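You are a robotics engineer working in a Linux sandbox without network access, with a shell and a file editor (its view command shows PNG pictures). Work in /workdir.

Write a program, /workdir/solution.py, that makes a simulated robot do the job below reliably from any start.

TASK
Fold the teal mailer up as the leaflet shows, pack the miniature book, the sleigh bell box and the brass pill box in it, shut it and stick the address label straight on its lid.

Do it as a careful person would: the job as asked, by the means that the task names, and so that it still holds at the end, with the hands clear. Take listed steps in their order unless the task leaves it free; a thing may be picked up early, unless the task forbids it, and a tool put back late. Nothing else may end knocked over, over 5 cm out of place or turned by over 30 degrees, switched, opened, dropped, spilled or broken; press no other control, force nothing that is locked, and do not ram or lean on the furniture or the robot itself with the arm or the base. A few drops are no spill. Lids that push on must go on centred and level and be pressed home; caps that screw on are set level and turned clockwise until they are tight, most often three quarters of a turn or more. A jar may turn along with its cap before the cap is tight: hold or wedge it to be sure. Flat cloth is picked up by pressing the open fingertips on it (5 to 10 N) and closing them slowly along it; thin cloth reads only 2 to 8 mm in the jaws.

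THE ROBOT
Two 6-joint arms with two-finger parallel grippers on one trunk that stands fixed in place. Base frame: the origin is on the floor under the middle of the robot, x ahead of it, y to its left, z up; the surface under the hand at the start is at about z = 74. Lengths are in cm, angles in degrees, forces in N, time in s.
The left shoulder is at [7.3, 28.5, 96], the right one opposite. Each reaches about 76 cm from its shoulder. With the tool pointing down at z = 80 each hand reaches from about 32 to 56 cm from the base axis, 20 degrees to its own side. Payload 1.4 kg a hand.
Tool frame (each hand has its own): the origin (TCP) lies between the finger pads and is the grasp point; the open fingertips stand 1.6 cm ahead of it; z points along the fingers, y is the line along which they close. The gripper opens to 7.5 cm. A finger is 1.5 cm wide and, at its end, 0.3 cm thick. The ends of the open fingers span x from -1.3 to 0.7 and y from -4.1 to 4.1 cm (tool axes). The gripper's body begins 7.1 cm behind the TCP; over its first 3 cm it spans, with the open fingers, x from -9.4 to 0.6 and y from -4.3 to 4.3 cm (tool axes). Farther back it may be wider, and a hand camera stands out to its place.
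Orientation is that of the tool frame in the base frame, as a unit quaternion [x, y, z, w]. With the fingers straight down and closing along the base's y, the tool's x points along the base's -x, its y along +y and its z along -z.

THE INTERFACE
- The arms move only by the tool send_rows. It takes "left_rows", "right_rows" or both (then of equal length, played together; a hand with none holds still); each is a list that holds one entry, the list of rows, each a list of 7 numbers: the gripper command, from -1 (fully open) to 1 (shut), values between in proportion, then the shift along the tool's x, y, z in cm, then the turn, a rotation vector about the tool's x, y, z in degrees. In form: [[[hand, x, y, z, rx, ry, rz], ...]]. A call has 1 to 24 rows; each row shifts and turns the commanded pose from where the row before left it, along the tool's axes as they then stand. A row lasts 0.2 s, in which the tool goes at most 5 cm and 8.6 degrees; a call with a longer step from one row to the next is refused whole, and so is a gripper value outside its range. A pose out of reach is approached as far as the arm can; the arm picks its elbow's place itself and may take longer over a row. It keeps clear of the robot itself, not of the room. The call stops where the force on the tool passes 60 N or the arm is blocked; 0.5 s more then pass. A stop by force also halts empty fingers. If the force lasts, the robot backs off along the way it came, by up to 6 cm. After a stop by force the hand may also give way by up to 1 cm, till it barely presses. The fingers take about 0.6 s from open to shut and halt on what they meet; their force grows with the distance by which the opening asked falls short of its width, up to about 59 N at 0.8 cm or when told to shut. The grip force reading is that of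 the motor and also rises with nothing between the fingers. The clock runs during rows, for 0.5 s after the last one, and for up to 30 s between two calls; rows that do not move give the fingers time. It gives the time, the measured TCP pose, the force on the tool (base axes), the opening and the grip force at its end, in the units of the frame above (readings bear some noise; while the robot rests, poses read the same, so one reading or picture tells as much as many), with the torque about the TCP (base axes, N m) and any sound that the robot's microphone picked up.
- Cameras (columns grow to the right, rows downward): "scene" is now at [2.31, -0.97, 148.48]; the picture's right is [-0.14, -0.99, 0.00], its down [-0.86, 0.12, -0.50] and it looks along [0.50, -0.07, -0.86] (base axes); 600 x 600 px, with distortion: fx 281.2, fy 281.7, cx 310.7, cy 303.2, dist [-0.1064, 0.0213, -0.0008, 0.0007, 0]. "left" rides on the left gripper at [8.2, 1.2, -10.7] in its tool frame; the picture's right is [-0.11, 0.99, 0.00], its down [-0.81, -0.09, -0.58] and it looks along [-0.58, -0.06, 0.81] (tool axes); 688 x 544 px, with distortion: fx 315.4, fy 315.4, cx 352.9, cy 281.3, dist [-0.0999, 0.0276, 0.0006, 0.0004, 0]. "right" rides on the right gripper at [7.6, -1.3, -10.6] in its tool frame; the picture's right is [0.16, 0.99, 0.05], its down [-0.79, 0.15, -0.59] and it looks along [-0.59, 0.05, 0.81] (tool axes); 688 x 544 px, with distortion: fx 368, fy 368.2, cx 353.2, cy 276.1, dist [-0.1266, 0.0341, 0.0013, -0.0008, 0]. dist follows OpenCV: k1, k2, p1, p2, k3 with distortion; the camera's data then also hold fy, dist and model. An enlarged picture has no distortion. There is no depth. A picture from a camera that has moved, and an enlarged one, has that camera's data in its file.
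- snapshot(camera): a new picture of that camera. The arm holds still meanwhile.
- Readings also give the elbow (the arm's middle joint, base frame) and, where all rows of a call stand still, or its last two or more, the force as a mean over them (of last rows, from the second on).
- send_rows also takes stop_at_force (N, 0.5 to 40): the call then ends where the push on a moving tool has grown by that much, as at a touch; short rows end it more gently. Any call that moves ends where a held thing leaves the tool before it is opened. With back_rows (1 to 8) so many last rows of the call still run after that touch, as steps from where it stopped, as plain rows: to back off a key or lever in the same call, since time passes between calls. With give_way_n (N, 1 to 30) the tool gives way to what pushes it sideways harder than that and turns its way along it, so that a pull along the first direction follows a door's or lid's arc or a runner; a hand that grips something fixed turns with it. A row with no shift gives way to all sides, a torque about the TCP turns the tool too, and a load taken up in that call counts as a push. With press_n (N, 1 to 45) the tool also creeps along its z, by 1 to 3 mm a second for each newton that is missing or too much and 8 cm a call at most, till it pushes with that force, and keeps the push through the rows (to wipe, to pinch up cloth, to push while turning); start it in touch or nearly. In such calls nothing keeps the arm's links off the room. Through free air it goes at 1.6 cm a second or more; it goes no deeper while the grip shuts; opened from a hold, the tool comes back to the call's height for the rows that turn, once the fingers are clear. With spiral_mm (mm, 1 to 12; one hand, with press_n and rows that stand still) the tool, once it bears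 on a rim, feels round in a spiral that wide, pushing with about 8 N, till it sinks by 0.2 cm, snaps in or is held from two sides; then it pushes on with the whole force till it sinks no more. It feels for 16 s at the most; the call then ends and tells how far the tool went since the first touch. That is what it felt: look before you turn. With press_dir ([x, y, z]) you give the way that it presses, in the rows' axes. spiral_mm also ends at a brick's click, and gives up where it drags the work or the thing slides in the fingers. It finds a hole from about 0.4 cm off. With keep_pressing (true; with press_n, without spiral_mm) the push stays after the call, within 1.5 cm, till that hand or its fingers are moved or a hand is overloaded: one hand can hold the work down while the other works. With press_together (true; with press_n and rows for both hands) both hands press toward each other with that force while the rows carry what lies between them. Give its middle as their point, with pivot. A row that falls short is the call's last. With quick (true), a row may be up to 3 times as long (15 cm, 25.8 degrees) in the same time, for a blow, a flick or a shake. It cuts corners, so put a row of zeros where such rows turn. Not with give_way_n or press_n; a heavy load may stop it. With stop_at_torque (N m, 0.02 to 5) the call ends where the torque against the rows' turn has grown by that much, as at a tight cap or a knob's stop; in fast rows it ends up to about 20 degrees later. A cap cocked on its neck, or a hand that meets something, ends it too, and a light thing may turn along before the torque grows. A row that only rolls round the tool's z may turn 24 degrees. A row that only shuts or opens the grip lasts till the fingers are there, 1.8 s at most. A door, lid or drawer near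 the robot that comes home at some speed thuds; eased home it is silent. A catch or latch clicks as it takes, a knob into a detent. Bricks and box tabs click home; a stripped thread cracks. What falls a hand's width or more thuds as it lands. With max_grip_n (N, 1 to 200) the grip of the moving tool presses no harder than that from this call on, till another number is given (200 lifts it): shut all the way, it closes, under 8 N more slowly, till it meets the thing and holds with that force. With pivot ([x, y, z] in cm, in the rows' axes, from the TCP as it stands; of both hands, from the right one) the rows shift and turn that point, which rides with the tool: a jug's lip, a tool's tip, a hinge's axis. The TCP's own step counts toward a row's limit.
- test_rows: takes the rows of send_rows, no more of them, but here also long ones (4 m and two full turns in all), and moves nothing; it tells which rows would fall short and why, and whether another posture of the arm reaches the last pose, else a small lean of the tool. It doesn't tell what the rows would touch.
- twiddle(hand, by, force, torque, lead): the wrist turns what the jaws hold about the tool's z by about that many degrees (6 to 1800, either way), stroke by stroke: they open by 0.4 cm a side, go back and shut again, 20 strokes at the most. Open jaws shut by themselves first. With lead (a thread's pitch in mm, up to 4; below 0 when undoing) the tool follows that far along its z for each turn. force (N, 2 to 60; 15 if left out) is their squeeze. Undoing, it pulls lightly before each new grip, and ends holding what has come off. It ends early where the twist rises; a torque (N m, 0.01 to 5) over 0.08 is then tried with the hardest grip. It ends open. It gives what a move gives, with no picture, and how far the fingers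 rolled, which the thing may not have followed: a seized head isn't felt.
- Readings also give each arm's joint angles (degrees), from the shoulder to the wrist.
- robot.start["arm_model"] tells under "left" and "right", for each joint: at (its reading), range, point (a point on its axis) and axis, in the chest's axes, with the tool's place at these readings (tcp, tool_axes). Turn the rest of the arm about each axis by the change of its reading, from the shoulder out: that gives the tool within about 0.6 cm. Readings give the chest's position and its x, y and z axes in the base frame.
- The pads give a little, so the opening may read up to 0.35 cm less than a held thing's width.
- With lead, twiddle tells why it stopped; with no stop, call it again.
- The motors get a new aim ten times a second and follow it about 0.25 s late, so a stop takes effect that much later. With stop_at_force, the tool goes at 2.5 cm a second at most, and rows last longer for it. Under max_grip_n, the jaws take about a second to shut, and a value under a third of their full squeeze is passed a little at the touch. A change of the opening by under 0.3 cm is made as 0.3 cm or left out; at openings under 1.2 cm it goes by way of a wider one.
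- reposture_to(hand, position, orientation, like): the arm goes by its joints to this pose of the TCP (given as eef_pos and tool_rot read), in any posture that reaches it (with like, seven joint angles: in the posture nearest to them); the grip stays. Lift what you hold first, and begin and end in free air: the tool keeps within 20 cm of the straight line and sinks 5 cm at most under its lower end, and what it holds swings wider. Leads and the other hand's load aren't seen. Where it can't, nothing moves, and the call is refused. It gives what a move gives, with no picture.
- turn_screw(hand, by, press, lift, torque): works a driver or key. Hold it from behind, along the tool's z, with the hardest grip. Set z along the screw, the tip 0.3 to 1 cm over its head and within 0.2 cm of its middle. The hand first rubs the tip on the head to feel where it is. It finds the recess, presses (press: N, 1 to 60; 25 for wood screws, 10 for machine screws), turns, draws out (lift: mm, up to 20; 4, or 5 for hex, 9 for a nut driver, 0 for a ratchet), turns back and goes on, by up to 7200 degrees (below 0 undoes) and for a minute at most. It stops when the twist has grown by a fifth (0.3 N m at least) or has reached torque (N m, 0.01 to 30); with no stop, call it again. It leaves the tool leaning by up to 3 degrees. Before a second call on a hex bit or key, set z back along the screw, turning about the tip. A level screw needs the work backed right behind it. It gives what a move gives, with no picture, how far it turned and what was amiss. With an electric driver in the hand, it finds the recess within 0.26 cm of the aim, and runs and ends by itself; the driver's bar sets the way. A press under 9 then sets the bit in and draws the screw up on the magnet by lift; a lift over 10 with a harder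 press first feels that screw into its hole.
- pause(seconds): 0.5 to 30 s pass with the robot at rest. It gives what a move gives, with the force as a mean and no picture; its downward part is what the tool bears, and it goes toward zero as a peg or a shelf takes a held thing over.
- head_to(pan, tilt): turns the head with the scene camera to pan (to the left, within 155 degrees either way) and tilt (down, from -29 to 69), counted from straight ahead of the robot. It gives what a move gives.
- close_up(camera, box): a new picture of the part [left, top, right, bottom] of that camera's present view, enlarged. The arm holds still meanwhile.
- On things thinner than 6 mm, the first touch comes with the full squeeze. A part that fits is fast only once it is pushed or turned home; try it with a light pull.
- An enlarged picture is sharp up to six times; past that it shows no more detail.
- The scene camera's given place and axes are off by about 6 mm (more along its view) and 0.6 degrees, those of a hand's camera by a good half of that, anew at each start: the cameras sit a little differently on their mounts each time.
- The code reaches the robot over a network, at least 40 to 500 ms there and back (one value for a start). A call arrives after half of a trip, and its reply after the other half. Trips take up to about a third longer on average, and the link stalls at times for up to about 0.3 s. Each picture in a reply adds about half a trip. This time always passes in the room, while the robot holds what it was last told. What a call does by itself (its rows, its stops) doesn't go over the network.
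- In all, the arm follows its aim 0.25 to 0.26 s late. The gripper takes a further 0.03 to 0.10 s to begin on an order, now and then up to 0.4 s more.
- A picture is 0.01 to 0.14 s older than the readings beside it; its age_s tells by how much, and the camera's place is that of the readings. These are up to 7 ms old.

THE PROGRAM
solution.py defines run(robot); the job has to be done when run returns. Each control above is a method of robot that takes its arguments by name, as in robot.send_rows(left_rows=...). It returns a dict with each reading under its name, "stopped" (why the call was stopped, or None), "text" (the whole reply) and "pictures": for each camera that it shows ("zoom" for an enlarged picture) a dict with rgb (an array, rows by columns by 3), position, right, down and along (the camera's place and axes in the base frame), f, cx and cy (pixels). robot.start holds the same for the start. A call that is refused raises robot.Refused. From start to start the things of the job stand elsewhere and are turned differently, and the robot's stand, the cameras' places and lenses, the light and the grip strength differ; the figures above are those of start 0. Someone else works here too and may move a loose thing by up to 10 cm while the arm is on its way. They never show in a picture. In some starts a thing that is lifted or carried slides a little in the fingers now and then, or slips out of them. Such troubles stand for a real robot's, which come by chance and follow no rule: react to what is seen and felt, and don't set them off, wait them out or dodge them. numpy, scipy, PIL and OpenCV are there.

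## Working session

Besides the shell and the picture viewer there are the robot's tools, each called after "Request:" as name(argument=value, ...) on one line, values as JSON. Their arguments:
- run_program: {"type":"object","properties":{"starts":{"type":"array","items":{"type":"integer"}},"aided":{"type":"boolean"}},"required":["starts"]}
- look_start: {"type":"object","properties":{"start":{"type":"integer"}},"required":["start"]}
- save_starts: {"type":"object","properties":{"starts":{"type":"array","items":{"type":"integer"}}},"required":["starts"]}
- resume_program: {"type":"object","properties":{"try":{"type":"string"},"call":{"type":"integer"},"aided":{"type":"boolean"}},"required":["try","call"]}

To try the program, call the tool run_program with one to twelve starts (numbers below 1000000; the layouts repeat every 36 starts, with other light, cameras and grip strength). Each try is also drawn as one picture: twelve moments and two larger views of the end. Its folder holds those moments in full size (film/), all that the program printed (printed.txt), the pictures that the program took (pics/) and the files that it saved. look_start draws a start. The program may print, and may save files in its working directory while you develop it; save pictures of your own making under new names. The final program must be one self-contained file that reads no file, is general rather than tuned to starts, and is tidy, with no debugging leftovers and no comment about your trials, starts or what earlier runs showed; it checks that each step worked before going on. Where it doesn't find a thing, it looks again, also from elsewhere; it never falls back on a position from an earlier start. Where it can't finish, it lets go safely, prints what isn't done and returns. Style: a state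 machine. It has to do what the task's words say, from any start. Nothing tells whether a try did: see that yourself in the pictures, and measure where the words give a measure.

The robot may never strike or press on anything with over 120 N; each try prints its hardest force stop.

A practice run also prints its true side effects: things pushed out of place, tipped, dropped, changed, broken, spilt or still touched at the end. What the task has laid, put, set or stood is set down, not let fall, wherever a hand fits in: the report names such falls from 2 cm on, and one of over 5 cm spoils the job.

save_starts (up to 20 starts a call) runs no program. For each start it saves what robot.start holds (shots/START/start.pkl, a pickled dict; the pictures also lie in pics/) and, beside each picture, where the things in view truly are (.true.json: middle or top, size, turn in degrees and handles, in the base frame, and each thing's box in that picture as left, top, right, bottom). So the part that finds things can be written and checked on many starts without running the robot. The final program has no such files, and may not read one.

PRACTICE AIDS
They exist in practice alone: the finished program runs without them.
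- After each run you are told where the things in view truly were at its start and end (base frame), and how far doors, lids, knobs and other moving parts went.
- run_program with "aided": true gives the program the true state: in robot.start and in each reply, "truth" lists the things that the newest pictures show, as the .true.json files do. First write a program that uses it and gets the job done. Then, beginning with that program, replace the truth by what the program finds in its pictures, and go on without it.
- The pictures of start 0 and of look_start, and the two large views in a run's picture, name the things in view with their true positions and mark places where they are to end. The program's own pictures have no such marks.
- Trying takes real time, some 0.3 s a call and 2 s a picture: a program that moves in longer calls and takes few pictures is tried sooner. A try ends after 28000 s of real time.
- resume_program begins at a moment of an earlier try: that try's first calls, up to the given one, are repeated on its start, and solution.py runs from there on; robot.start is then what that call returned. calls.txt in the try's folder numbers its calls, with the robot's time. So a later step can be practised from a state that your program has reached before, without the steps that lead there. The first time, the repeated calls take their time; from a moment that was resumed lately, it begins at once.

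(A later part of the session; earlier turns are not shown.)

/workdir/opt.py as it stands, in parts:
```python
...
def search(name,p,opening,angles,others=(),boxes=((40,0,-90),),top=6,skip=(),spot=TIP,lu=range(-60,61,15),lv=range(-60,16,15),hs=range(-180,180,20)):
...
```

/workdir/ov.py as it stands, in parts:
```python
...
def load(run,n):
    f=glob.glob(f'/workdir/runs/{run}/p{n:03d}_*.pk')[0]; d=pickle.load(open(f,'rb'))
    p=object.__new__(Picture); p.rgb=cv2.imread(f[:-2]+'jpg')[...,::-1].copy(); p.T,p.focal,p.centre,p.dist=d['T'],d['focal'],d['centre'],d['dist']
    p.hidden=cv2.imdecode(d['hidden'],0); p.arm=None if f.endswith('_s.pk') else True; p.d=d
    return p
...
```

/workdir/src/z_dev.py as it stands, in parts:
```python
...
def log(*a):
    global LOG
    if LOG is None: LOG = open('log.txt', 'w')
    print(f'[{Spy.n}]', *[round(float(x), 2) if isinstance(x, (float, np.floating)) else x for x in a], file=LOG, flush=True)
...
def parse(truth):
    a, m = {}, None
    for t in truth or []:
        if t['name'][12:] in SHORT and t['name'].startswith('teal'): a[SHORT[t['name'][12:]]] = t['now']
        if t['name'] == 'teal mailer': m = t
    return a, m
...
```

```bash
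cd /workdir; cat ly lx ls_; cat src/z_dev.py; cat src/k_main.py
```

```text
#!/bin/bash
# ly run_start [from [to [width]]] : very compact log
cd /workdir; ./lx $1 ${2:-0} ${3:-9999} ${4:-130} | grep -vE '\] (skim|up |touch|pushed|goal|plan|way|left |right )' 
#!/bin/bash
# lx run_start [from [to [width]]] : compact log by call numbers
cd /workdir; awk -v a=${2:-0} -v b=${3:-9999} '{n=substr($1,2)+0} n>=a && n<=b' runs/$1/log.txt | grep -v ' miss \[' | grep -vE 'LOOK \[[^]]*\] [-0-9.]+  [0-9]|anchor' | sed -E 's/\| true.*@/@/; s/ +/ /g; s/\[ /[/g' | cut -c1-${4:-150}
#!/bin/bash
# ls_ run : retries, troubles and notices of all its starts
cd /workdir; for r in runs/$1_start*; do echo "== $r"; grep -E 'STATE.* [0-9]$|TROUBLE|TEXT|\] way|Error|END' $r/log.txt | grep -v "TEXT \['sound: [a-z ,]*click" | sed -E "s/ +/ /g; s/approached as far as the arm can: //; s/'//g" | cut -c1-${2:-170}; done


import pickle, traceback, time, glob
np.set_printoptions(precision=2, suppress=True, linewidth=220)
LOG = None
def log(*a):
    global LOG
    if LOG is None: LOG = open('log.txt', 'w')
    print(f'[{Spy.n}]', *[round(float(x), 2) if isinstance(x, (float, np.floating)) else x for x in a], file=LOG, flush=True)
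SHORT = {'front wall': 'front', 'back wall': 'back', 'lid': 'lid', 'tuck flap': 'tuck'}
for _w, _s in (('left', -1), ('right', 1)):
    SHORT.update({f'{_w} outer wall': ('outer', _s), f'{_w} wall top': ('top', _s), f'{_w} inner wall': ('inner', _s), f'{_w} front ear': ('front ear', _s), f'{_w} back ear': ('back ear', _s), f'{_w} lid wing': ('wing', _s)})
def nm(n): return n if isinstance(n, str) else {'outer': 'O', 'top': 'T', 'inner': 'I', 'front ear': 'FE', 'back ear': 'BE', 'wing': 'W'}[n[0]] + 'l r'[n[1] + 1]
def fmt(a, least=.9): return ' '.join(f'{nm(n)}={a[n]:.0f}' for n in NAMES if n in a and abs(a[n]) > least)
def truth_text():
    a, m = parse(Spy.truth)
    return fmt({k: v for k, v in a.items() if abs(v - 90) > (7 if 'ear' in k[0] else 6 if k[0] in ('top', 'inner') else 4) or k in ('lid', 'tuck') or k[0] == 'wing'}, 2.5) + (f" @{m['centre'][0]},{m['centre'][1]},{m['yaw']:.0f}" + f" tilt{m['tilt']}" * (m['tilt'] > 0) if m else '')
def parse(truth):
    a, m = {}, None
    for t in truth or []:
        if t['name'][12:] in SHORT and t['name'].startswith('teal'): a[SHORT[t['name'][12:]]] = t['now']
        if t['name'] == 'teal mailer': m = t
    return a, m
class Spy:
    n = 0; truth = None; still = False
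    def __init__(s, robot): s.r = robot; s.start = robot.start; s.Refused = robot.Refused
    def __getattr__(s, name):
        def f(**k):
            r = getattr(s.r, name)(**k); Spy.n += 1
            if r['pictures']:
                Spy.truth = (Spy.truth if Spy.still else []) + (r.get('truth') or [])
            Spy.still = bool(r['pictures'])
            extra = [l for l in r['text'].splitlines() if not l.startswith(('left_', 'right_', 'clock', 'chest', 'head pan', 'stops so far', 'left joints allow', 'right joints allow'))]
            if extra and not r['pictures']: log('TEXT', extra)
            return r
        return f
_pic = Rig.picture
def _picture(self, arm=None, box=None):
    p = _pic(self, arm, box); tag = f'p{Spy.n:03d}_{arm.name[0] if arm else "s"}'
    cv2.imwrite(tag + '.jpg', p.rgb[..., ::-1], [cv2.IMWRITE_JPEG_QUALITY, 97, cv2.IMWRITE_JPEG_SAMPLING_FACTOR, cv2.IMWRITE_JPEG_SAMPLING_FACTOR_444])
    m = JOB.mailer
    pickle.dump(dict(T=p.T, focal=p.focal, centre=p.centre, dist=p.dist, hidden=cv2.imencode('.png', p.hidden)[1], truth=Spy.truth, M=m and (m.T, dict(m.angles)), hands={a.side: (a.pose(), a.opening) for a in self.arms.values()}), open(tag + '.pk', 'wb'))
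    return p
Rig.picture = _picture
def plain(o):
    if type(o).__module__ == Arm.__module__ and not isinstance(o, type): return {'__c': type(o).__name__, **{k: plain(v) for k, v in vars(o).items() if k not in ('robot', 'teal', 'arm', 'arms')}}
    return o
def unplain(d):
    if isinstance(d, dict) and '__c' in d:
        o = object.__new__(globals()[d['__c']]); vars(o).update({k: unplain(v) for k, v in d.items() if k != '__c'}); return o
    return d
def restore(path, robot):
    state, d = pickle.load(open(path, 'rb')); job = unplain(d)
    job.arms = job.rig.arms = {-1: job.rig.left, 1: job.rig.right}; job.rig.robot = robot; vars(job.rig).setdefault('clicks', 0)
    return state, job
def run(robot):
    global JOB
    robot = Spy(robot)
    if robot.start.get('clock', 1) > 0:
        clock = lambda r: float(open(f'/workdir/runs/{r[0]}/calls.txt').readlines()[int(r[1]) - 1].split()[1])
        r = min([(x + '::').split(':') for x in RESUME.split()], key=lambda r: abs(clock(r) - robot.start['clock']))
        state, job = restore(f'/workdir/runs/{r[0]}/ck{int(r[1]):03d}.pkl', robot); Spy.n = int(r[1]); state, stop = r[2].replace('_', ' ') or FROM or state, r[3].replace('_', ' ') or STOP
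    else:
        state, stop, job = None, STOP, Job(robot)
    JOB = job
    full = lambda n: n and next(k for k in job.states() if n in k)
    try:
        job.run(full(state), full(stop) or None)
        log('END cpu', time.process_time())
    except Exception:
        log('\n'.join(l for l in traceback.format_exc().splitlines() if l.strip(' ~^'))[-700:])


# A state's action, which tells whether its check passed, and the state to go back to if not (None: itself).
State = namedtuple("State", "action fallback", defaults=(None,))
ATTEMPTS = 4


class Job(Labelling):
    """The state machine: each state that passes its check leads to the next one."""

    def states(self):
        return {
            "find the blank": State(self.find_blank),
            "survey the table": State(self.survey),
            "calibrate the left arm": State(partial(self.calibrate, -1)),
            "calibrate the right arm": State(partial(self.calibrate, 1)),
            "lay the blank ready": State(self.place_blank),
            "lift the lid's wing": State(self.lift_wing, "lay the blank ready"),
            "crease the front wall": State(self.crease_front, "lay the blank ready"),
            "raise the front wall": State(self.raise_front, "lay the blank ready"),
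            "raise the back wall": State(self.raise_back, "lay the blank ready"),
            "fold the right ears in": State(partial(self.fold_ears, 1)),
            "fold the left ears in": State(partial(self.fold_ears, -1)),
            "make room for the right side": State(partial(self.slide_box, (-3, 10), ROOM_FOR_FLAP)),
            "bend the right side up": State(partial(self.raise_flap, 1), "fold the right ears in"),
            "roll the right side over": State(self.first_side, "make room for the right side"),
            "set the left ears again": State(partial(self.fold_ears, -1)),
            "make room for the left side": State(partial(self.slide_box, (-10, 3), flipped(ROOM_FOR_FLAP))),
            "bend the left side up": State(partial(self.raise_flap, -1), "set the left ears again"),
            "roll the left side over": State(self.second_side, "make room for the left side"),
            "make room for packing": State(partial(self.slide_box, (-7, 4), ROOM_FOR_PACKING + ROOM_FOR_LID)),
            "pack the pill box": State(partial(self.pack, PILL_BOX, 0)),
            "pack the sleigh bell box": State(partial(self.pack, BELL_BOX, -1)),
            "pack the book": State(partial(self.pack, BOOK, 1)),
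            "make room for the lid": State(partial(self.slide_box, (-8, 5), ROOM_FOR_LID)),
            "fold the right wing": State(partial(self.fold_wing, 1)),
            "fold the left wing": State(partial(self.fold_wing, -1)),
            "fold the tuck flap": State(self.fold_tuck),
            "lower the lid": State(self.lower_lid),
            "shut the lid": State(self.close_lid),
            "turn the box to the label": State(self.face_label),
            "peel the label": State(self.peel_label),
            "lay the label on the lid": State(self.lay_label, "peel the label"),
            "press the label down straight": State(self.press_label),
        }

    def let_go(self):
        """Sets down what a hand carries, frees both hands and takes them to rest."""
        for arm in sorted(self.arms.values(), key=lambda arm: -arm.push[2]):
            T, opening = arm.pose(), min(arm.opening + 1.5, OPEN) if 0.02 < arm.opening - arm.grip else None
            if arm.grip == 0 and arm.opening > 3:
                T = pose(p=(self.table + 0.8 - apply(T, TIP)[2]) * Z) @ T
                with suppress(Trouble):
                    self.rig.move({arm: [T]}, 3, stop_at_force=12)
                T = arm.pose()
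            with suppress(Trouble):
                if T[2, 3] < self.table + 24:
                    self.rig.move({arm: [T, *[Station(T, opening)] * 3, pose(p=2 * Z - 6 * T[:3, 2]) @ T]}, 4, max_grip_n=200)
            for _ in range(2):
                with suppress(Trouble, self.rig.robot.Refused):
                    self.rest(arm)
                    break
                with suppress(Trouble):
                    self.rig.move({arm: [pose(p=2 * Z - 8 * arm.side * Y) @ arm.pose()]}, 5, stop_at_force=15)

    def run(self, name=None, stop=None):
        states = self.states()
        names, failures = list(states), dict.fromkeys(states, 0)
        name = name or names[0]
        while name and name != stop:
            self.attempt = failures[name]
            log('STATE', name, self.attempt or '')
            try:
                passed = states[name].action()
            except (Trouble, self.rig.robot.Refused) as trouble:
                log('TROUBLE', [f'{f.name}:{f.lineno}' for f in traceback.extract_tb(trouble.__traceback__)][1:], trouble)
                print(f"Trouble trying to {name}: {trouble}")
                self.let_go()
                passed = False
            failures[name] += not passed
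            if failures[name] >= ATTEMPTS:
                self.let_go()
                print("Not done: " + ", ".join(names[names.index(name):][:1]))
                return
            name = [*names, None][names.index(name) + 1] if passed else states[name].fallback or name
            self.checkpoint(name)
```

```bash
cd /workdir; for s in 1 5 16 21 31 11 13 19 0; do echo "== $s"; grep -E "STATE roll|click|PEEK (squeezed|leaned|palm|low)|peek (squeezed|leaned|palm|low)" runs/115_start$s/log.txt | cut -c1-230 | head -24; done
```

```text
== 1
[320] STATE roll the right side over 
[372] clicks 0
[377] STATE roll the right side over 1
[423] clicks 0
[428] STATE roll the right side over 2
[474] clicks 0
[479] STATE roll the right side over 3
[525] clicks 0
== 5
[303] STATE roll the right side over 
[350] clicks 0
[355] STATE roll the right side over 1
[401] clicks 0
[406] STATE roll the right side over 2
[452] clicks 0
[466] STATE roll the right side over 3
[512] clicks 0
== 16
[357] STATE roll the right side over 
[402] clicks 0
[407] STATE roll the right side over 1
[448] clicks 0
[453] STATE roll the right side over 2
[499] clicks 0
[504] STATE roll the right side over 3
[550] clicks 0
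== 21
[326] STATE roll the right side over 
[355] TEXT ['heard: click, click']
[360] clicks 2
[390] STATE roll the left side over 
[413] TEXT ['heard: click, click']
[419] clicks 2
== 31
[320] STATE roll the right side over 
[349] TEXT ['heard: click, click']
[355] clicks 2
[388] STATE roll the left side over 
[411] TEXT ['heard: click, click']
[416] clicks 2
== 11
[332] STATE roll the right side over 
[361] TEXT ['heard: click, click']
[367] clicks 2
[399] STATE roll the left side over 
[438] clicks 0
[443] STATE roll the left side over 1
[465] TEXT ['heard: click, click']
[470] clicks 2
== 13
[289] STATE roll the right side over 
[318] TEXT ['heard: click, click']
[323] clicks 2
[354] STATE roll the left side over 
[393] clicks 0
[398] STATE roll the left side over 1
[436] clicks 0
[441] STATE roll the left side over 2
[465] TEXT ['heard: click, click']
[470] clicks 2
== 19
[313] STATE roll the right side over 
[346] TEXT ['heard: click, click']
[353] clicks 2
[385] STATE roll the left side over 
[412] TEXT ['heard: click, click']
[419] clicks 2
== 0
[302] STATE roll the right side over 
[331] TEXT ['heard: click, click']
[336] clicks 2
[368] STATE roll the left side over 
[407] clicks 0
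[412] STATE roll the left side over 1
[450] clicks 0
[455] STATE roll the left side over 2
```

```bash
cd /workdir; ./lx 115_start1 320 377 250; echo; ./lx 115_start21 340 360 250; echo;  ./lx 115_start5 318 355 250
```

```text
[320] STATE roll the right side over 
[321] LOOK [40.4 -2.6] -90.4 FEl=96 BEl=93 FEr=100 BEr=96 505/546 @40.7,-2.6,-91
[322] LOOK [40.4 -2.6] -90.4 front=70 back=70 505/545 back:1/12 @40.7,-2.6,-91
[326] pressed 17 0.0 front=84 back=77 FEr=99 @40.7,-2.6,-91 | [-7.7 -0.3 5.5] [-0.1 -0.3 -15.8] 3.48
[329] tipshift [-0.1 -0.03 0.3 ] [-0.06 0.03 0.03]
[329] LOOK [40.4 -2.6] -90.5 front=83 back=78 585/689 back:22/46 @40.7,-2.6,-91
[331] pressed 26 -0.1 front=86 back=84 @40.7,-2.6,-91 | [-7.8 -0.9 4.5] [-0.5 0.3 -24. ] 2.72
[334] tipshift [0.2 -0.14 0.06] [-0.02 0. 0.02]
[334] LOOK [40.4 -2.6] -90.5 front=85 back=84 505/648 back:13/52 @40.7,-2.6,-91
[336] pressed 26 -0.0 back=84 @40.7,-2.6,-91 | [-7.8 -0.6 4.7] [0. 0.4 -24.6] 2.28
[339] tipshift [0.16 -0.07 0.14] [0. 0. 0.02]
[339] LOOK [40.5 -2.6] -90.5 front=89 back=85 494/642 back:13/51 @40.7,-2.6,-91
[344] rolling FEl=101 BEl=99 Or=79 Tr=50 Ir=66 FEr=99 Wr=6 @40.7,-2.6,-91 | [9.1 -0. 5.6] [1. -2.2 -0.3] 3.58
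[346] 135 FEl=101 BEl=100 Tr=45 Ir=97 Wr=6 @40.7,-2.6,-91 | [8.6 -0.3 4.1] [0.4 -0.6 -1.2] 3.1
[348] low FEl=101 BEl=100 Tr=49 Ir=103 @40.7,-2.6,-91 | [8.2 -0.4 0.8] [0.5 0.1 -1.1] 3.72
[350] squeezed FEl=101 BEl=100 Tr=62 Ir=118 @40.7,-2.6,-91 tilt1 | [9.4 -0.5 0.8] [0.8 -0. 0.4] 0.88
[353] leaned FEl=102 BEl=100 Tr=54 Ir=119 @40.8,-2.5,-90 | [9.3 2.3 1.4] [0.6 3.2 -0.6] 1.48
[355] palm 9 [9.2 -4.1 7. ] FEl=102 BEl=101 Tr=71 Ir=104 @40.8,-2.5,-90 | [9.2 2.4 1.2] [-0.7 11.4 -18.2] 1.88
[357] palm 14 [9.2 -4.1 7. ] FEl=102 BEl=101 Tr=71 Ir=103 @40.8,-2.5,-90 | [9.2 2.4 1.1] [-0.6 13. -23.4] 1.88
[359] palm 19 [9.3 -4.2 6.5] back=85 FEl=102 BEl=101 Tr=71 Ir=105 @40.8,-2.5,-90 | [9.2 2.2 0.7] [-0. 12.1 -25.7] 1.94
[372] LOOK [40.4 -2.7] -90.4 Or=51 Tr=48 Ir=56 247/494 @40.7,-2.6,-91
[372] clicks 0
[373] STATE make room for the right side 
[374] goal [40.5 -2.74] -90.0
[375] STATE bend the right side up 
[376] LOOK [40.4 -2.7] -90.4 Or=52 Tr=46 Ir=59 253/502 @40.7,-2.6,-91
[377] STATE roll the right side over 1

[340] tipshift [0.13 0.2 0.01] [0.12 0.13 0.12]
[340] LOOK [44.7 -0.5] -83.9 front=85 back=85 464/691 back:3/53 @44.2,-0.2,-84
[345] rolling FEl=107 BEl=106 Or=80 Ir=19 Wr=4 @44.2,-0.2,-84 | [9.2 -0.8 5.5] [-0.9 0.6 -4.1] 3.43
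[347] 135 FEl=110 BEl=111 Tr=79 Ir=33 BEr=114 Wr=4 @44.2,-0.2,-84 | [8.4 -0.8 5.6] [-0.7 4.4 -10.8] 2.98
[349] low FEl=111 BEl=112 Tr=98 Ir=57 @44.2,-0.2,-84 | [8.3 -0.5 0.7] [0.9 -0.4 -1. ] 3.6
[351] squeezed FEl=112 BEl=113 Tr=75 Ir=105 @44.2,-0.2,-84 | [9.4 -0.5 0.8] [1.1 -0.4 0.5] 0.88
[354] leaned FEl=113 BEl=113 Tr=79 Ir=100 Wr=4 @44.2,-0.1,-84 | [9.5 3.2 2. ] [0.5 0.8 -0.6] 1.5
[355] TEXT ['heard: click, click']
[356] palm 9 [9.3 -3.6 6.8] FEl=113 BEl=114 @44.2,-0.1,-84 | [9.2 2.9 1. ] [-0.1 5.8 -12.3] 1.9
[360] clicks 2

[322] rolling FEl=98 Or=79 Tr=59 Ir=57 FEr=97 BEr=97 Wr=3 @42.0,7.9,-90 | [9.3 -0.2 5.3] [0.8 -1.3 -1.6] 3.53
[324] 135 FEl=98 Tr=48 Ir=97 @42.0,7.9,-90 | [8.7 -0.5 3.7] [0.6 -0.7 -0.3] 3.2
[326] low FEl=98 Tr=54 Ir=102 @42.0,7.9,-90 | [8.5 -0.7 0.4] [0.4 -0.1 -0.4] 3.53
[328] squeezed FEl=98 Tr=65 Ir=115 @42.0,7.9,-90 tilt1 | [9.6 -0.7 0.6] [0.6 -0.4 0.7] 0.89
[331] leaned FEl=98 Tr=64 Ir=110 @42.1,7.9,-89 | [9.4 2.3 1.4] [0.2 1.8 -0.1] 1.49
[333] palm 9 [9.3 -4.1 6.8] FEl=98 Tr=76 @42.2,7.9,-89 | [9.2 2.4 1. ] [-0.7 6.9 -12.6] 1.91
[335] palm 14 [9.3 -4.2 6.7] FEl=98 Tr=75 @42.2,8.0,-89 | [9.2 2.3 0.9] [-0.7 8.5 -17.4] 1.98
[337] palm 19 [9.3 -4.2 6.5] FEl=98 Tr=74 Ir=99 @42.2,7.9,-89 | [9.3 2.3 0.8] [-1.1 9.1 -22.1] 1.95
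[350] LOOK [42.3 7.3] -89.9 Or=52 Tr=48 Ir=56 270/502 @42.1,7.5,-90
[350] clicks 0
[351] STATE make room for the right side 
[352] goal [42.29 7.25] -90.0
[353] STATE bend the right side up 
[354] LOOK [42.3 7.2] -89.8 Or=52 Tr=48 Ir=56 271/503 @42.1,7.5,-90
[355] STATE roll the right side over 1
```

```bash
cd /workdir; cat src/y_try.py src/c_model.py; cat mont.py; sed -n 1,60p ov.py
```

```text
def _peek(self, tag, *arms):
    self.overview()
    if PEEK: [self.rig.picture(arm) for arm in arms]
    self.feel(f'{tag} {truth_text()}', *arms[:1])
def _feel(self, tag, *arms):
    log(tag, *[x for a in arms for x in ('|', apply(inv(self.mailer.T) @ a.pose(), TIP).round(1), (self.mailer.T[:3, :3].T @ a.pushing()).round(1), a.opening)])
def _checkpoint(self, name):
    self.rig.wait(); pickle.dump((name, plain(self)), open(f'ck{Spy.n:03d}.pkl', 'wb'))
def true_of(name): return [(*t['centre'], t['yaw'], t['tilt']) for t in Spy.truth or [] if name in t['name']][-1:]
Job.peek, Job.feel, Job.checkpoint, PEEK = _peek, _feel, _checkpoint, False


# The mailer's frame: x to its right, y toward the lid, z up from the table under its floor.
CARD = 0.3
HALF_LONG, HALF_WIDE, HIGH = 9.82, 5.9, 6.31
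EAR_X, WING_X, WING, ROLL = 9.49, 8.72, 5.33, 0.67
LID_Y, TUCK_Y = 12.23, 23.66


def mirrored(points, sx=1, sy=1):
    return [(sx * x, sy * y) for x, y in points]


def cut_pattern():
    """Each panel's parent, a point on its crease, the way it extends, and its outline."""
    def across(points):
        return points + mirrored(points, sx=-1)[::-1]

    def along(points):
        return points + mirrored(points, sy=-1)[::-1]

    top, inner = HALF_LONG + HIGH, HALF_LONG + HIGH + ROLL
    ear = [(EAR_X, 6.3), (14.5, 6.3), (14.9, 6.7), (14.9, 10.4), (12.42, 11.76), (EAR_X, 11.93)]
    wing = [(WING_X, 12.47), (9.55, 12.6), (10.4, 12.97), (11.2, 13.55), (12.1, 14.45), (13.05, 15.7),
            (14.05, 17.27), (14.05, 21.1), (WING_X, 22.95)]
    panels = {
        "floor": (None, (0, 0), Y, across([(HALF_LONG, -HALF_WIDE), (HALF_LONG, HALF_WIDE)])),
        "front": ("floor", (0, -HALF_WIDE), -Y,
                  across([(0.3, -11.1), (0.85, -11.5), (1.05, -12.14), (EAR_X, -12.14), (EAR_X, -HALF_WIDE)])),
        "back": ("floor", (0, HALF_WIDE), Y, across([(EAR_X, HALF_WIDE), (EAR_X, LID_Y)])),
        "lid": ("back", (0, LID_Y), Y, across([(WING_X, LID_Y), (WING_X, TUCK_Y)])),
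        "tuck": ("lid", (0, TUCK_Y), Y,
                 across([(8.22, TUCK_Y), (8.22, 26.95), (8.04, 27.87), (7.52, 28.65), (6.74, 29.17), (5.82, 29.35)])),
    }
    for s in (-1, 1):
        panels["outer", s] = ("floor", (s * HALF_LONG, 0), s * X,
                              mirrored(along([(HALF_LONG, HALF_WIDE), (10.4, 6.05), (top, 6.05)]), s))
        panels["top", s] = (("outer", s), (s * top, 0), s * X, mirrored(along([(top, 5.63), (inner, 5.61)]), s))
        panels["inner", s] = (("top", s), (s * inner, 0), s * X, mirrored(along([(inner, 5.61), (22.8, 5.33)]), s))
        panels["front ear", s] = ("front", (s * EAR_X, 0), s * X, mirrored(ear, s, -1))
        panels["back ear", s] = ("back", (s * EAR_X, 0), s * X, mirrored(ear, s))
        panels["wing", s] = ("lid", (s * WING_X, 0), s * X, mirrored(wing, s))
    return panels


PANELS = cut_pattern()
SLOTS = [mirrored([(8.88, 1.86), (9.36, 1.86), (9.36, 4.33), (8.88, 4.33)], sx, sy)
         for sx in (-1, 1) for sy in (-1, 1)]


def folded(angles):
    """For each panel, the motion that takes it from the flat blank to its folded place."""
    places = {}
    for name, (parent, crease, outward, _) in PANELS.items():
        places[name] = np.eye(4) if parent is None else places[parent] @ about(
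            np.array([*crease, CARD / 2]), (outward[1], -outward[0], 0), angles.get(name, 0.0))
    return places


class Picture:
    """A picture with its camera's lens and pose."""

    def __init__(self, data):
        self.rgb = np.asarray(data["rgb"])
        axes = Rotation.from_matrix(np.array([data["right"], data["down"], data["along"]]).T).as_matrix()
        self.T = pose(axes, data["position"])
        self.focal = np.array([data["f"], data.get("fy", data["f"])])
        self.centre = np.array([data["cx"], data["cy"]])
        self.dist = np.array(data.get("dist", np.zeros(5)), float)
        self.hidden = np.zeros(self.rgb.shape[:2], np.uint8)

    def hide(self, solids):
        """Marks the pixels that convex solids cover, each given by its corners."""
        for corners in solids:
            local = apply(inv(self.T), corners)
            local = local[local[:, 2] > 0.2 * np.linalg.norm(local, axis=1)]
            if len(local) > 2:
                cv2.fillConvexPoly(self.hidden, cv2.convexHull(self.pixels(local).astype(np.int32)), 1)

    def pixels(self, points):
        """Pixels of points that are given in the camera's own frame."""
        depth = np.maximum(points[..., 2], 0.05)
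        x, y = points[..., 0] / depth, points[..., 1] / depth
        k1, k2, p1, p2, _ = self.dist
        r = np.minimum(x * x + y * y, 4.0)
        gain = 1 + k1 * r + k2 * r * r
        bent = np.stack([x * gain + 2 * p1 * x * y + p2 * (r + 2 * x * x),
                         y * gain + 2 * p2 * x * y + p1 * (r + 2 * y * y)], -1)
        return np.clip(bent * self.focal + self.centre, -2e4, 2e4)

    def project(self, points):
        return self.pixels(apply(inv(self.T), points))

    def rays(self, pixels):
        flat = (np.asarray(pixels, float).reshape(-1, 1, 2) - self.centre) / self.focal
        flat = cv2.undistortPoints(flat, np.eye(3), self.dist).reshape(-1, 2)
        return np.c_[flat, np.ones(len(flat))] @ self.T[:3, :3].T

    def on_level(self, points, z):
        """Where the lines of sight through points meet a level."""
        rays = points - self.T[:3, 3]
        return self.T[:3, 3] + rays * ((z - self.T[2, 3]) / rays[:, 2:])

    def shows(self, pixels, margin=2):
        size = np.array(self.rgb.shape[1::-1])
        cells = np.clip(np.round(pixels), 0, size - 1).astype(int)
        return (((pixels >= margin) & (pixels <= size - 1 - margin)).all(-1)
                & (self.hidden[cells[..., 1], cells[..., 0]] == 0))


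def sample(image, pixels):
    pixels = pixels.astype(np.float32)
    return cv2.remap(image, pixels[..., 0], pixels[..., 1], cv2.INTER_LINEAR, borderMode=cv2.BORDER_REPLICATE)
import cv2,numpy as np,sys
def mont(ims,cols,out='pics/m.png',h=None):
    ims=[cv2.imread(i) if isinstance(i,str) else i for i in ims]
    if h: ims=[cv2.resize(i,(int(i.shape[1]*h/i.shape[0]),h),interpolation=cv2.INTER_AREA) for i in ims]
    H=max(i.shape[0] for i in ims);W=max(i.shape[1] for i in ims)
    rows=(len(ims)+cols-1)//cols
    M=np.zeros((rows*H,cols*W,3),np.uint8)
    for k,i in enumerate(ims): M[k//cols*H:k//cols*H+i.shape[0],k%cols*W:k%cols*W+i.shape[1]]=i
    cv2.imwrite(out,M)
if __name__=='__main__':
    mont(sys.argv[3:],int(sys.argv[1]),h=int(sys.argv[2]))
import sys,pickle,runpy,glob,numpy as np,cv2
S=runpy.run_path('/workdir/solution.py'); globals().update({k:v for k,v in S.items() if not k.startswith('__')})
def load(run,n):
    f=glob.glob(f'/workdir/runs/{run}/p{n:03d}_*.pk')[0]; d=pickle.load(open(f,'rb'))
    p=object.__new__(Picture); p.rgb=cv2.imread(f[:-2]+'jpg')[...,::-1].copy(); p.T,p.focal,p.centre,p.dist=d['T'],d['focal'],d['centre'],d['dist']
    p.hidden=cv2.imdecode(d['hidden'],0); p.arm=None if f.endswith('_s.pk') else True; p.d=d
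    return p
def mailer_of(p,true=False):
    m=Mailer(p.d['M'][0]); m.angles=dict(p.d['M'][1])
    if true: m.angles.update(parse(p.d['truth'])[0])
    return m
def draw(p,m,reach=.25,gamma=.6):
    im=np.uint8(255*(p.rgb[...,::-1]/255.)**gamma).copy()
    pts,_,px,nr=visible_rim(p,m.places())
    if len(pts):
        miss,found=find_edges(p,px,nr,in_pixels(p,pts,reach))
        for q,f in zip(px,found): cv2.circle(im,tuple(np.int32(q.round())),1,(0,255,255) if f else (0,0,255),-1)
    return im
def show(*ims,h=520):
    cv2.imwrite('/workdir/pics/m.png',np.hstack([cv2.resize(i,(round(i.shape[1]*h/i.shape[0]),h)) for i in ims]))
```

```bash
cd /workdir; cat > rolls.py <<'E'
import sys,re,glob
for run in sys.argv[1:]:
  for d in sorted(glob.glob(f'runs/{run}_start*')):
    out=None
    for l in open(d+'/log.txt'):
        l=re.sub(r' +',' ',l).replace('[ ','[')
        if 'STATE' in l or 'END' in l:
            if out: print(out)
            out=None
            m=re.search(r'STATE roll the (\w)\w+ side over ?(\d?)',l)
            if m: s=m[1]; out=f"{d[5:].replace('_start','/')} {s}{m[2]}{l.split()[0]}"
        elif out:
            m=re.match(r'\[\d+\] (rolling|135|low|squeezed|leaned|palm|eased|flat)',l)
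            if m:
                g=lambda k:(re.search(k+s+r'=(-?\d+)',l) or [0,'~'])[1]
                out+=f" {m[1][:2]}:{g('O')},{g('T')},{g('I')}"+(f"({l.split()[-1]})" if m[1] in('squeezed','leaned','palm','eased') else '')
            if 'click' in l and 'TEXT' in l: out+=' CLICK'*l.count('click')
            if 'TROUBLE' in l: out+=' TROUBLE'
E
python3 rolls.py 115 114 113 112 111 110 | grep -v " [lr][23]\[" | cut -c1-230
```

```text
115/0 r[302] ro:77,~,21 13:~,42,72 lo:~,73,82 sq:~,72,109(0.87) le:~,72,107(1.47) CLICK CLICK pa:~,~,~(1.89)
115/0 l[368] ro:73,29,~ 13:85,~,117 lo:~,47,108 sq:~,60,120(0.85) le:~,56,118(1.47) pa:~,69,110(1.89) pa:~,70,109(1.93) pa:~,69,109(1.86)
115/0 l1[412] ro:~,30,70 13:~,42,100 lo:~,50,105 sq:~,60,120(0.87) le:~,57,117(1.47) pa:~,70,106(1.86) pa:~,69,108(1.91) pa:~,70,107(1.89)
115/1 r[320] ro:79,50,66 13:~,45,97 lo:~,49,103 sq:~,62,118(0.88) le:~,54,119(1.48) pa:~,71,104(1.88) pa:~,71,103(1.88) pa:~,71,105(1.94)
115/1 r1[377] ro:~,33,69 13:~,53,~ lo:~,55,99 sq:~,64,116(0.88) le:~,60,114(1.48) pa:~,71,104(1.86) pa:~,71,104(1.84) pa:~,70,109(1.94)
115/11 r[332] ro:80,~,20 13:~,51,69 lo:~,~,65 sq:~,73,107(0.91) le:~,74,105(1.5) CLICK CLICK pa:~,~,~(1.89)
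115/11 l[399] ro:76,78,33 13:~,82,57 lo:~,96,59 sq:~,71,109(0.88) le:~,72,102(1.5) pa:~,77,~(1.93) pa:~,79,~(1.99) pa:~,71,104(1.93)
115/11 l1[443] ro:~,48,62 13:~,67,77 lo:~,73,~ sq:~,68,112(0.88) le:~,70,107(1.47) CLICK CLICK pa:~,~,~(1.89)
115/13 r[289] ro:77,83,23 13:~,48,70 lo:~,67,76 sq:~,73,107(0.88) le:~,75,104(1.51) CLICK CLICK pa:~,84,~(1.9)
115/13 l[354] ro:72,62,54 13:~,5,116 lo:~,65,~ sq:~,66,114(0.88) le:~,65,108(1.51) pa:~,70,108(1.92) pa:~,70,108(1.9) pa:~,70,109(1.87)
115/13 l1[398] ro:~,36,66 13:~,55,~ lo:~,63,98 sq:~,63,117(0.88) le:~,64,110(1.51) pa:~,70,107(1.87) pa:~,70,108(1.92) pa:~,70,109(1.9)
115/16 r[357] ro:81,65,48 13:~,64,83 lo:~,69,~ sq:~,70,110(0.86) le:~,69,109(1.47) pa:~,70,109(1.91) pa:~,70,109(1.89) pa:~,70,109(1.89)
115/16 r1[407] ro:~,69,109 13:~,58,~ lo:~,64,~ sq:~,69,111(0.88) le:~,70,104(1.51) pa:~,72,102(1.93) pa:~,72,102(1.91) pa:~,72,102(1.91)
115/19 r[313] ro:79,41,78 13:~,48,98 lo:~,52,105 sq:~,63,117(0.86) le:~,58,116(1.48) pa:~,70,105(1.92) pa:~,70,106(1.86) CLICK CLICK pa:~,~,~(1.92)
115/19 l[385] ro:78,40,81 13:~,55,~ lo:~,66,~ sq:~,68,112(0.88) le:~,70,105(1.5) pa:~,70,105(1.96) pa:~,70,106(1.94) CLICK CLICK pa:~,~,~(1.96)
115/21 r[326] ro:80,~,19 13:~,79,33 lo:~,98,57 sq:~,75,105(0.88) le:~,79,100(1.5) CLICK CLICK pa:~,~,~(1.9)
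115/21 l[390] ro:79,~,19 13:~,98,40 lo:~,98,59 sq:~,70,110(0.88) le:~,69,109(1.5) CLICK CLICK pa:~,~,~(1.9)
115/27 r[295] ro:~,-3,-3 13:~,5,~ lo:~,7,~ sq:~,4,~(0.0) TROUBLE
115/27 r1[346] ro:~,~,~ 13:~,4,~ lo:~,7,~ sq:~,4,~(0.0) TROUBLE
115/31 r[320] ro:83,~,12 13:~,~,18 lo:~,98,57 sq:~,70,110(0.88) le:~,70,109(1.5) CLICK CLICK pa:~,83,~(1.9)
115/31 l[388] ro:79,~,11 13:~,76,36 lo:~,98,57 sq:~,70,110(0.88) le:~,69,109(1.5) CLICK CLICK pa:~,~,~(1.87)
115/5 r[303] ro:79,59,57 13:~,48,97 lo:~,54,102 sq:~,65,115(0.89) le:~,64,110(1.49) pa:~,76,~(1.91) pa:~,75,~(1.98) pa:~,74,99(1.95)
115/5 r1[355] ro:~,36,66 13:~,54,96 lo:~,60,99 sq:~,64,116(0.86) le:~,64,110(1.49) pa:~,70,105(1.91) pa:~,70,106(1.88) pa:~,70,109(1.88)
113/7 r[295] ro:78,43,78 13:~,65,80 lo:~,73,82 sq:~,69,111(0.89) le:~,72,107(1.35) CLICK CLICK pa:~,~,~(1.24)
113/7 l[366] ro:77,49,72 13:~,65,80 lo:~,74,83 sq:~,70,110(0.89) le:~,69,108(0.94) pa:~,69,109(1.15) pa:~,69,110(1.36) CLICK CLICK pa:~,~,~(1.3)
111/30 r[347] TROUBLE
111/30 r1[364] ro:~,~,8 13:~,98,22 lo:~,97,60 sq:~,72,108(0.9) CLICK CLICK le:~,80,100(0.96)
111/30 l[429] ro:81,~,8 13:~,78,41 lo:~,98,57 sq:~,72,108(0.9) CLICK CLICK le:~,82,98(0.96)
111/34 r[358] ro:80,61,59 13:~,48,~ lo:~,44,111 sq:~,59,120(0.85) le:~,61,119(0.85) pa:~,62,118(0.85) pa:~,63,117(0.85) pa:~,64,116(0.85)
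111/34 r1[419] ro:~,44,70 13:~,55,~ lo:~,59,~ sq:~,66,114(0.88) le:~,77,103(0.95) pa:~,78,102(0.95) pa:~,78,102(0.95) pa:~,78,102(0.95) CLICK CLICK
111/7 r[295] ro:63,3,~ 13:43,24,30 lo:16,80,25 sq:30,64,20(0.0) le:35,71,22(0.0) pa:27,81,24(0.0) pa:26,83,23(0.0) pa:26,~,21(0.0) TROUBLE
111/9 r[309] ro:83,~,16 13:~,83,24 lo:~,98,57 sq:~,76,104(0.9) CLICK CLICK le:~,81,99(0.96)
111/9 l[373] ro:80,~,16 13:~,74,45 lo:~,98,56 sq:~,73,107(0.9) CLICK CLICK le:~,~,~(0.94)
110/20 r[296] ro:~,68,46 13:~,~,54 lo:~,~,67 sq:~,69,111(0.9) CLICK CLICK le:~,84,97(0.97) pa:~,~,~(0.94) pa:~,~,~(0.94) pa:~,~,~(0.97) pa:~,~,~(0.97)
```

```bash
cd /workdir; cat > rolls2.py <<'E'
import sys,re,glob,pickle,math
from ov import parse
for run in sys.argv[1:]:
  for d in sorted(glob.glob(f'runs/{run}_start*')):
    out=None
    for l in open(d+'/log.txt'):
        l=re.sub(r' +',' ',l).replace('[ ','[')
        if 'STATE' in l or 'END' in l:
            if out: print(out)
            out=None
            m=re.search(r'STATE roll the (\w)\w+ side over ?(\d?)',l)
            if m: s=1 if m[1]=='r' else -1; out=f"{d[5:].replace('_start','/')} {m[1]}{m[2]}"
        elif out:
            m=re.match(r'\[(\d+)\] (squeezed|leaned|palm|eased|flat)',l)
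            if m:
                f=glob.glob(f'{d}/p{int(m[1]):03d}_s.pk')
                if not f: continue
                a=parse(pickle.load(open(f[0],'rb'))['truth'])[0]
                O,T,I=(math.radians(a[k,s]) for k in('outer','top','inner'))
                x=9.82+6.31*math.cos(O)+.67*math.cos(O+T)+6.39*math.cos(O+T+I); z=.15+6.31*math.sin(O)+.67*math.sin(O+T)+6.39*math.sin(O+T+I)
                out+=f" {m[2][:2]}:O{a['outer',s]:.0f} {x:.2f},{z:.2f}"
            if 'click' in l and 'TEXT' in l: out+=' C'*l.count('click')
E
python3 rolls2.py 115 113 111 | grep -v "/27\|111/7"| cut -c1-200; python3 - <<'E'
import pickle
d=pickle.load(open('/workdir/runs/115_start1/p350_s.pk','rb'))
print([t for t in d['truth'] if 'right' in t['name'] and ('wall' in t['name'] or 'tab' in t['name'])])
E
```

```text
115/0 r sq:O90 9.20,0.28 le:O90 9.07,0.28 C C pa:O90 9.08,0.13
115/0 l sq:O90 9.20,0.40 le:O90 8.61,0.47 pa:O90 9.03,0.31 pa:O90 9.04,0.31 pa:O90 9.04,0.31
115/0 l1 sq:O90 9.19,0.40 le:O90 8.59,0.46 pa:O90 8.76,0.32 pa:O90 8.84,0.32 pa:O90 8.87,0.31
115/0 l2 sq:O13 9.79,1.83
115/1 r sq:O90 9.18,0.38 le:O90 8.56,0.50 pa:O90 8.61,0.32 pa:O90 8.61,0.32 pa:O90 8.69,0.32
115/1 r1 sq:O90 9.19,0.36 le:O90 8.57,0.44 pa:O90 8.61,0.33 pa:O90 8.62,0.32 pa:O90 9.01,0.30
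115/1 r2 sq:O90 9.20,0.37 le:O90 8.58,0.44 pa:O90 8.63,0.32 pa:O90 8.64,0.32 pa:O90 8.68,0.32
115/1 r3 sq:O90 9.19,0.36 le:O90 8.56,0.44 pa:O90 8.60,0.32 pa:O90 8.58,0.32 pa:O90 8.97,0.30
115/11 r sq:O90 9.19,0.26 le:O90 9.07,0.25 C C pa:O90 9.07,0.12
115/11 l sq:O90 9.20,0.28 le:O90 8.47,0.33 pa:O89 8.08,0.34 pa:O89 7.98,0.34 pa:O90 8.61,0.32
115/11 l1 sq:O90 9.20,0.31 le:O90 8.79,0.32 C C pa:O90 9.15,0.12
115/13 r sq:O90 9.20,0.26 le:O90 9.07,0.25 C C pa:O90 9.08,0.15
115/13 l sq:O90 9.20,0.34 le:O90 8.51,0.40 pa:O90 8.96,0.31 pa:O90 8.98,0.31 pa:O90 9.00,0.31
115/13 l1 sq:O90 9.20,0.37 le:O90 8.59,0.40 pa:O90 8.79,0.32 pa:O90 8.95,0.31 pa:O90 9.00,0.31
115/13 l2 sq:O90 9.20,0.36 le:O90 8.56,0.41 pa:O90 9.04,0.31 C C pa:O90 9.08,0.12
115/16 r sq:O90 9.20,0.30 le:O90 9.04,0.31 pa:O90 9.05,0.31 pa:O90 9.05,0.30 pa:O90 9.06,0.30
115/16 r1 sq:O90 9.20,0.31 le:O90 8.55,0.34 pa:O90 8.55,0.32 pa:O90 8.53,0.32 pa:O90 8.54,0.32
115/16 r2 sq:O90 9.20,0.31 le:O90 8.60,0.33 pa:O90 8.62,0.32 pa:O90 8.62,0.32 pa:O90 8.69,0.31
115/16 r3 sq:O90 9.20,0.31 le:O90 8.58,0.34 pa:O90 8.60,0.32 pa:O90 8.60,0.32 pa:O90 8.66,0.31
115/19 r sq:O90 9.20,0.38 le:O90 8.61,0.46 pa:O90 8.70,0.32 pa:O90 8.80,0.31 C C pa:O90 9.18,0.05
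115/19 l sq:O90 9.20,0.32 le:O90 8.67,0.33 pa:O90 8.68,0.33 pa:O90 8.71,0.32 C C pa:O90 9.19,0.05
115/21 r sq:O90 9.20,0.24 le:O90 9.07,0.20 C C pa:O90 9.08,0.07
115/21 l sq:O90 9.19,0.30 le:O90 9.04,0.31 C C pa:O90 9.19,0.13
115/31 r sq:O90 9.20,0.30 le:O90 9.05,0.31 C C pa:O90 9.08,0.14
115/31 l sq:O90 9.19,0.30 le:O90 9.05,0.31 C C pa:O90 9.20,0.13
115/5 r sq:O90 9.19,0.35 le:O90 8.60,0.40 pa:O89 8.14,0.34 pa:O89 8.22,0.33 pa:O89 8.37,0.33
115/5 r1 sq:O90 9.20,0.36 le:O90 8.57,0.40 pa:O90 8.69,0.32 pa:O90 8.73,0.32 pa:O90 9.02,0.31
115/5 r2 sq:O90 9.20,0.36 le:O90 8.62,0.39 pa:O89 8.20,0.34 pa:O89 8.25,0.33 pa:O90 8.77,0.32
115/5 r3 sq:O90 9.20,0.35 le:O90 8.62,0.36 pa:O90 8.68,0.32 pa:O90 8.69,0.32 pa:O90 9.06,0.30
113/7 r sq:O90 9.20,0.30 le:O90 9.08,0.28 C C pa:O90 9.18,0.07
113/7 l sq:O90 9.20,0.30 le:O90 8.86,0.32 pa:O90 8.92,0.31 pa:O90 9.05,0.31 C C pa:O90 9.15,0.05
111/30 r
111/30 r1 sq:O90 9.19,0.28 C C le:O90 9.20,0.18
111/30 l sq:O90 9.20,0.27 C C le:O90 9.20,0.17
111/34 r sq:O90 9.20,0.41 le:O90 9.19,0.39 pa:O90 9.20,0.39 pa:O90 9.19,0.37 pa:O90 9.19,0.36
111/34 r1 sq:O90 9.20,0.34 le:O90 9.20,0.22 pa:O90 9.19,0.20 pa:O90 9.20,0.20 pa:O90 9.20,0.20 C C
111/9 r sq:O90 9.20,0.23 C C le:O90 9.19,0.17
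111/9 l sq:O90 9.20,0.26 C C le:O90 9.20,0.09
[{'name': 'teal mailer right outer wall', 'centre': [40.5, -12.3, 76.7], 'moves': 'turns', 'axis': [-1.0, 0.02, 0.0], 'pivot': [40.5, -12.4, 73.5], 'now': 90.3, 'shut_open': [90.0, 0.0]}, {'name': 'teal mailer right inner wall', 'centre': [40.5, -11.7, 77.0], 'handles': [[40.5, -11.7, 74.7]], 'moves': 'turns', 'axis': [-1.0, 0.02, 0.0], 'pivot': [40.5, -11.7, 80.1], 'now': 117.8, 'shut_open': [90.0, 0.0]}, {'name': 'teal mailer right wall top', 'centre': [40.5, -12.0, 80.0], 'moves': 'turns', 'axis': [-1.0, 0.02, 0.0], 'pivot': [40.5, -12.3, 79.8], 'now': 61.8, 'shut_open': [90.0, 0.0]}]
```

```bash
cd /workdir; ./ly 115_start27 100 330 170 | grep -vE "steer|tipshift|shut |pin before" | cut -c1-150 | head -90
```

```text
[100] pinned | [-5.4 16.5 -1.1] [-0.1 -0.3 -25.2] 0.0
[113] pry 31 Wr=12 @38.8,-8.1,-85 | [5.3 19.4 5. ] [-1.5 0.6 -0.7] 5.49
[116] LOOK [39.1 -7.9] -84.7 Wr=12 439/448 @38.8,-8.1,-85
[128] pry 51 Wr=62 @38.8,-8.1,-85 | [8.9 19.9 3.5] [-5.8 0.4 -1.5] 5.5
[131] LOOK [39. -7.9] -84.7 Wr=33 434/443 @38.8,-8.1,-85
[134] STATE crease the front wall 
[138] sight left 281 242 [0.01 -0.14 0.06] [0.02 -0.05 0.03]
[142] pinned | [-3.6 -8.1 -0.3] [1.2 0.4 -24.2] 0.0
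[148] tipped front=42 back=7 Ol=4 Wr=28 @37.3,-8.3,-85 tilt43 | [11.2 9.6 18.4] [1.2 -2.4 1.5] 0.26
[156] LOOK [39.4 -7.2] -87.2 front=19 Wr=29 406/417 @39.2,-7.4,-87
[157] STATE raise the front wall 
[161] sight left 216 205 [-0.1 -0.09 0.05] [-0.03 -0.03 0.01]
[165] pinned | [0.6 4.3 -0.5] [1.1 -0. -24.4] 0.0
[170] over front=135 @39.2,-7.4,-87 | [2.6 -2.7 3.3] [0.4 3.7 -3.5] 0.0
[176] LOOK [39.5 -7.2] -87.3 front=80 573/603 @39.2,-7.4,-87
[177] STATE raise the back wall 
[181] sight left 482 425 [0.06 0.04 0.01] [0.01 0.01 -0. ]
[185] pinned | [-4.8 -1.5 -0.9] [0.5 0. -26.5] 0.0
[191] 78 front=80 back=82 Wr=21 @39.3,-7.5,-87 | [11.4 6.5 11.8] [1.8 -3.7 2.1] 0.26
[198] sight left 270 240 [-0.03 -0.15 -0.03] [-0.06 -0.04 -0.03]
[202] pinned | [-22.3 -1.2 -0.5] [0.2 -0.1 -30.2] 7.49
[205] 139 BEl=-3 @38.4,-7.4,-90 tilt3 | [11.6 -3.7 8.6] [0.6 -1.6 -1.9] 0.26
[212] LOOK [38.8 -7.3] -89.6 front=80 back=79 Wr=17 543/572 back:1/7 @38.5,-7.4,-90
[213] STATE fold the right ears in 
[214] LOOK [38.8 -7.3] -89.6 FEr=-2 BEr=-0 544/573 @38.5,-7.4,-90
[228] sight left 440 419 [-0.05 0.05 -0.05] [-0.01 0. -0. ]
[232] pinned | [-3. -1.6 -0.5] [0.2 0.5 -26.8] 4.99
[236] ear 5 front=75 back=77 FEr=168 @40.1,-7.2,-90 | [5.7 -4.5 1.3] [1.1 -1.2 1.6] 0.0
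[242] ear 5 front=75 back=70 FEr=99 BEr=158 Wr=17 @40.1,-7.2,-90 | [5.6 4.5 1.7] [-0.5 1.1 -0.2] 0.0
[248] LOOK [40.4 -7. ] -90.2 front=75 back=71 FEr=100 BEr=93 546/576 @40.1,-7.2,-90
[249] STATE fold the left ears in 
[250] LOOK [40.4 -7. ] -90.2 FEl=-2 BEl=0 548/576 @40.1,-7.2,-90
[255] sight right 411 398 [0.09 -0.15 0.04] [0.02 -0.01 0.02]
[259] pinned | [2.8 -1.9 -0.6] [0. 0.9 -27.1] 4.96
[263] ear 5 front=72 back=70 FEl=162 FEr=99 @40.1,-7.2,-90 | [-5.9 -4.5 1.6] [0.1 -0.8 -0.3] 0.0
[269] ear 0 front=72 back=69 BEl=160 FEr=99 @40.1,-7.2,-90 | [-5.8 4.8 1.8] [1. 1.3 -0.3] 0.0
[275] LOOK [40.4 -7.1] -90.1 front=72 back=69 FEl=96 BEl=95 497/553 back:2/15 @40.1,-7.2,-90
[276] STATE make room for the right side 
[278] STATE bend the right side up 
[279] LOOK [40.4 -7.1] -90.1 Or=-1 Tr=1 Ir=1 500/551 @40.1,-7.2,-90
[286] under front=70 back=69 FEr=99 @39.9,-6.9,-90 tilt5 | [22. -0.2 0.8] [-0. -0.5 0.4] 0.0
[289] bent front=73 back=69 Or=82 Tr=6 Ir=6 FEr=99 Wr=17 @39.5,-5.8,-89 | [9.3 -0.2 10.5] [-0.7 -0.3 0. ] 0.0
[294] LOOK [40.1 -6.3] -89.9 Or=36 Tr=8 Ir=-4 507/555 @39.8,-6.4,-90
[295] STATE roll the right side over 
[296] LOOK [40.1 -6.3] -89.8 FEl=96 BEl=95 FEr=100 BEr=93 507/555 @39.8,-6.4,-90
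[297] LOOK [40.1 -6.3] -89.8 front=72 back=69 509/555 back:2/15 @39.8,-6.4,-90
[301] pressed 17 0.0 front=80 back=78 @39.8,-6.4,-90 | [-8. 0.1 5.5] [1.5 -0.2 -16.5] 3.62
[304] LOOK [40.1 -6.3] -89.9 front=80 back=78 611/719 @39.8,-6.4,-90
[306] pressed 26 0.3 front=84 back=84 FEl=98 @39.8,-6.4,-90 | [-7.9 -0.5 4.5] [1.4 0.5 -25.2] 2.59
[309] LOOK [40.1 -6.3] -89.9 front=83 back=85 532/674 back:19/44 @39.8,-6.4,-90
[311] pressed 26 0.4 FEl=103 BEl=103 @39.8,-6.4,-90 | [-7.5 -0.3 4.4] [-1.2 -0.6 -24.7] 2.26
[314] LOOK [40.1 -6.2] -89.9 front=87 back=87 513/655 @39.8,-6.4,-90
[319] rolling FEl=121 BEl=122 Tr=-3 Ir=-3 FEr=98 Wr=77 @39.9,-5.2,-90 | [10.4 -0.3 4.9] [-2.4 -1.8 -0.2] 3.39
[321] 135 FEl=121 BEl=122 Tr=5 FEr=98 @39.9,-5.2,-90 | [12. -1.1 4. ] [-5.6 2.3 -7.6] 3.12
[323] low FEl=126 BEl=122 Tr=7 FEr=98 BEr=99 @40.0,-4.4,-90 | [13. -0.8 1.2] [-6.9 1.1 -6.5] 3.46
[325] squeezed FEl=126 BEl=122 Tr=4 FEr=98 BEr=99 @40.1,-4.4,-90 | [11.9 -0.9 0.9] [-3. 0.4 -1.9] 0.0
[325] TROUBLE ['first_side:1604', 'roll_side:1585'] a side wall does not roll over
[326] TEXT ['stopped in row 16 (right hand): the force on the tool passed its limit at 60 N (the readings are from after the stop); the commanded pose
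[329] TEXT ['left hand out of reach, approached as far as the arm can: row 6 (row 6: joint 6 at its end (1 is at the shoulder); short by 1.4 cm and 3.
```

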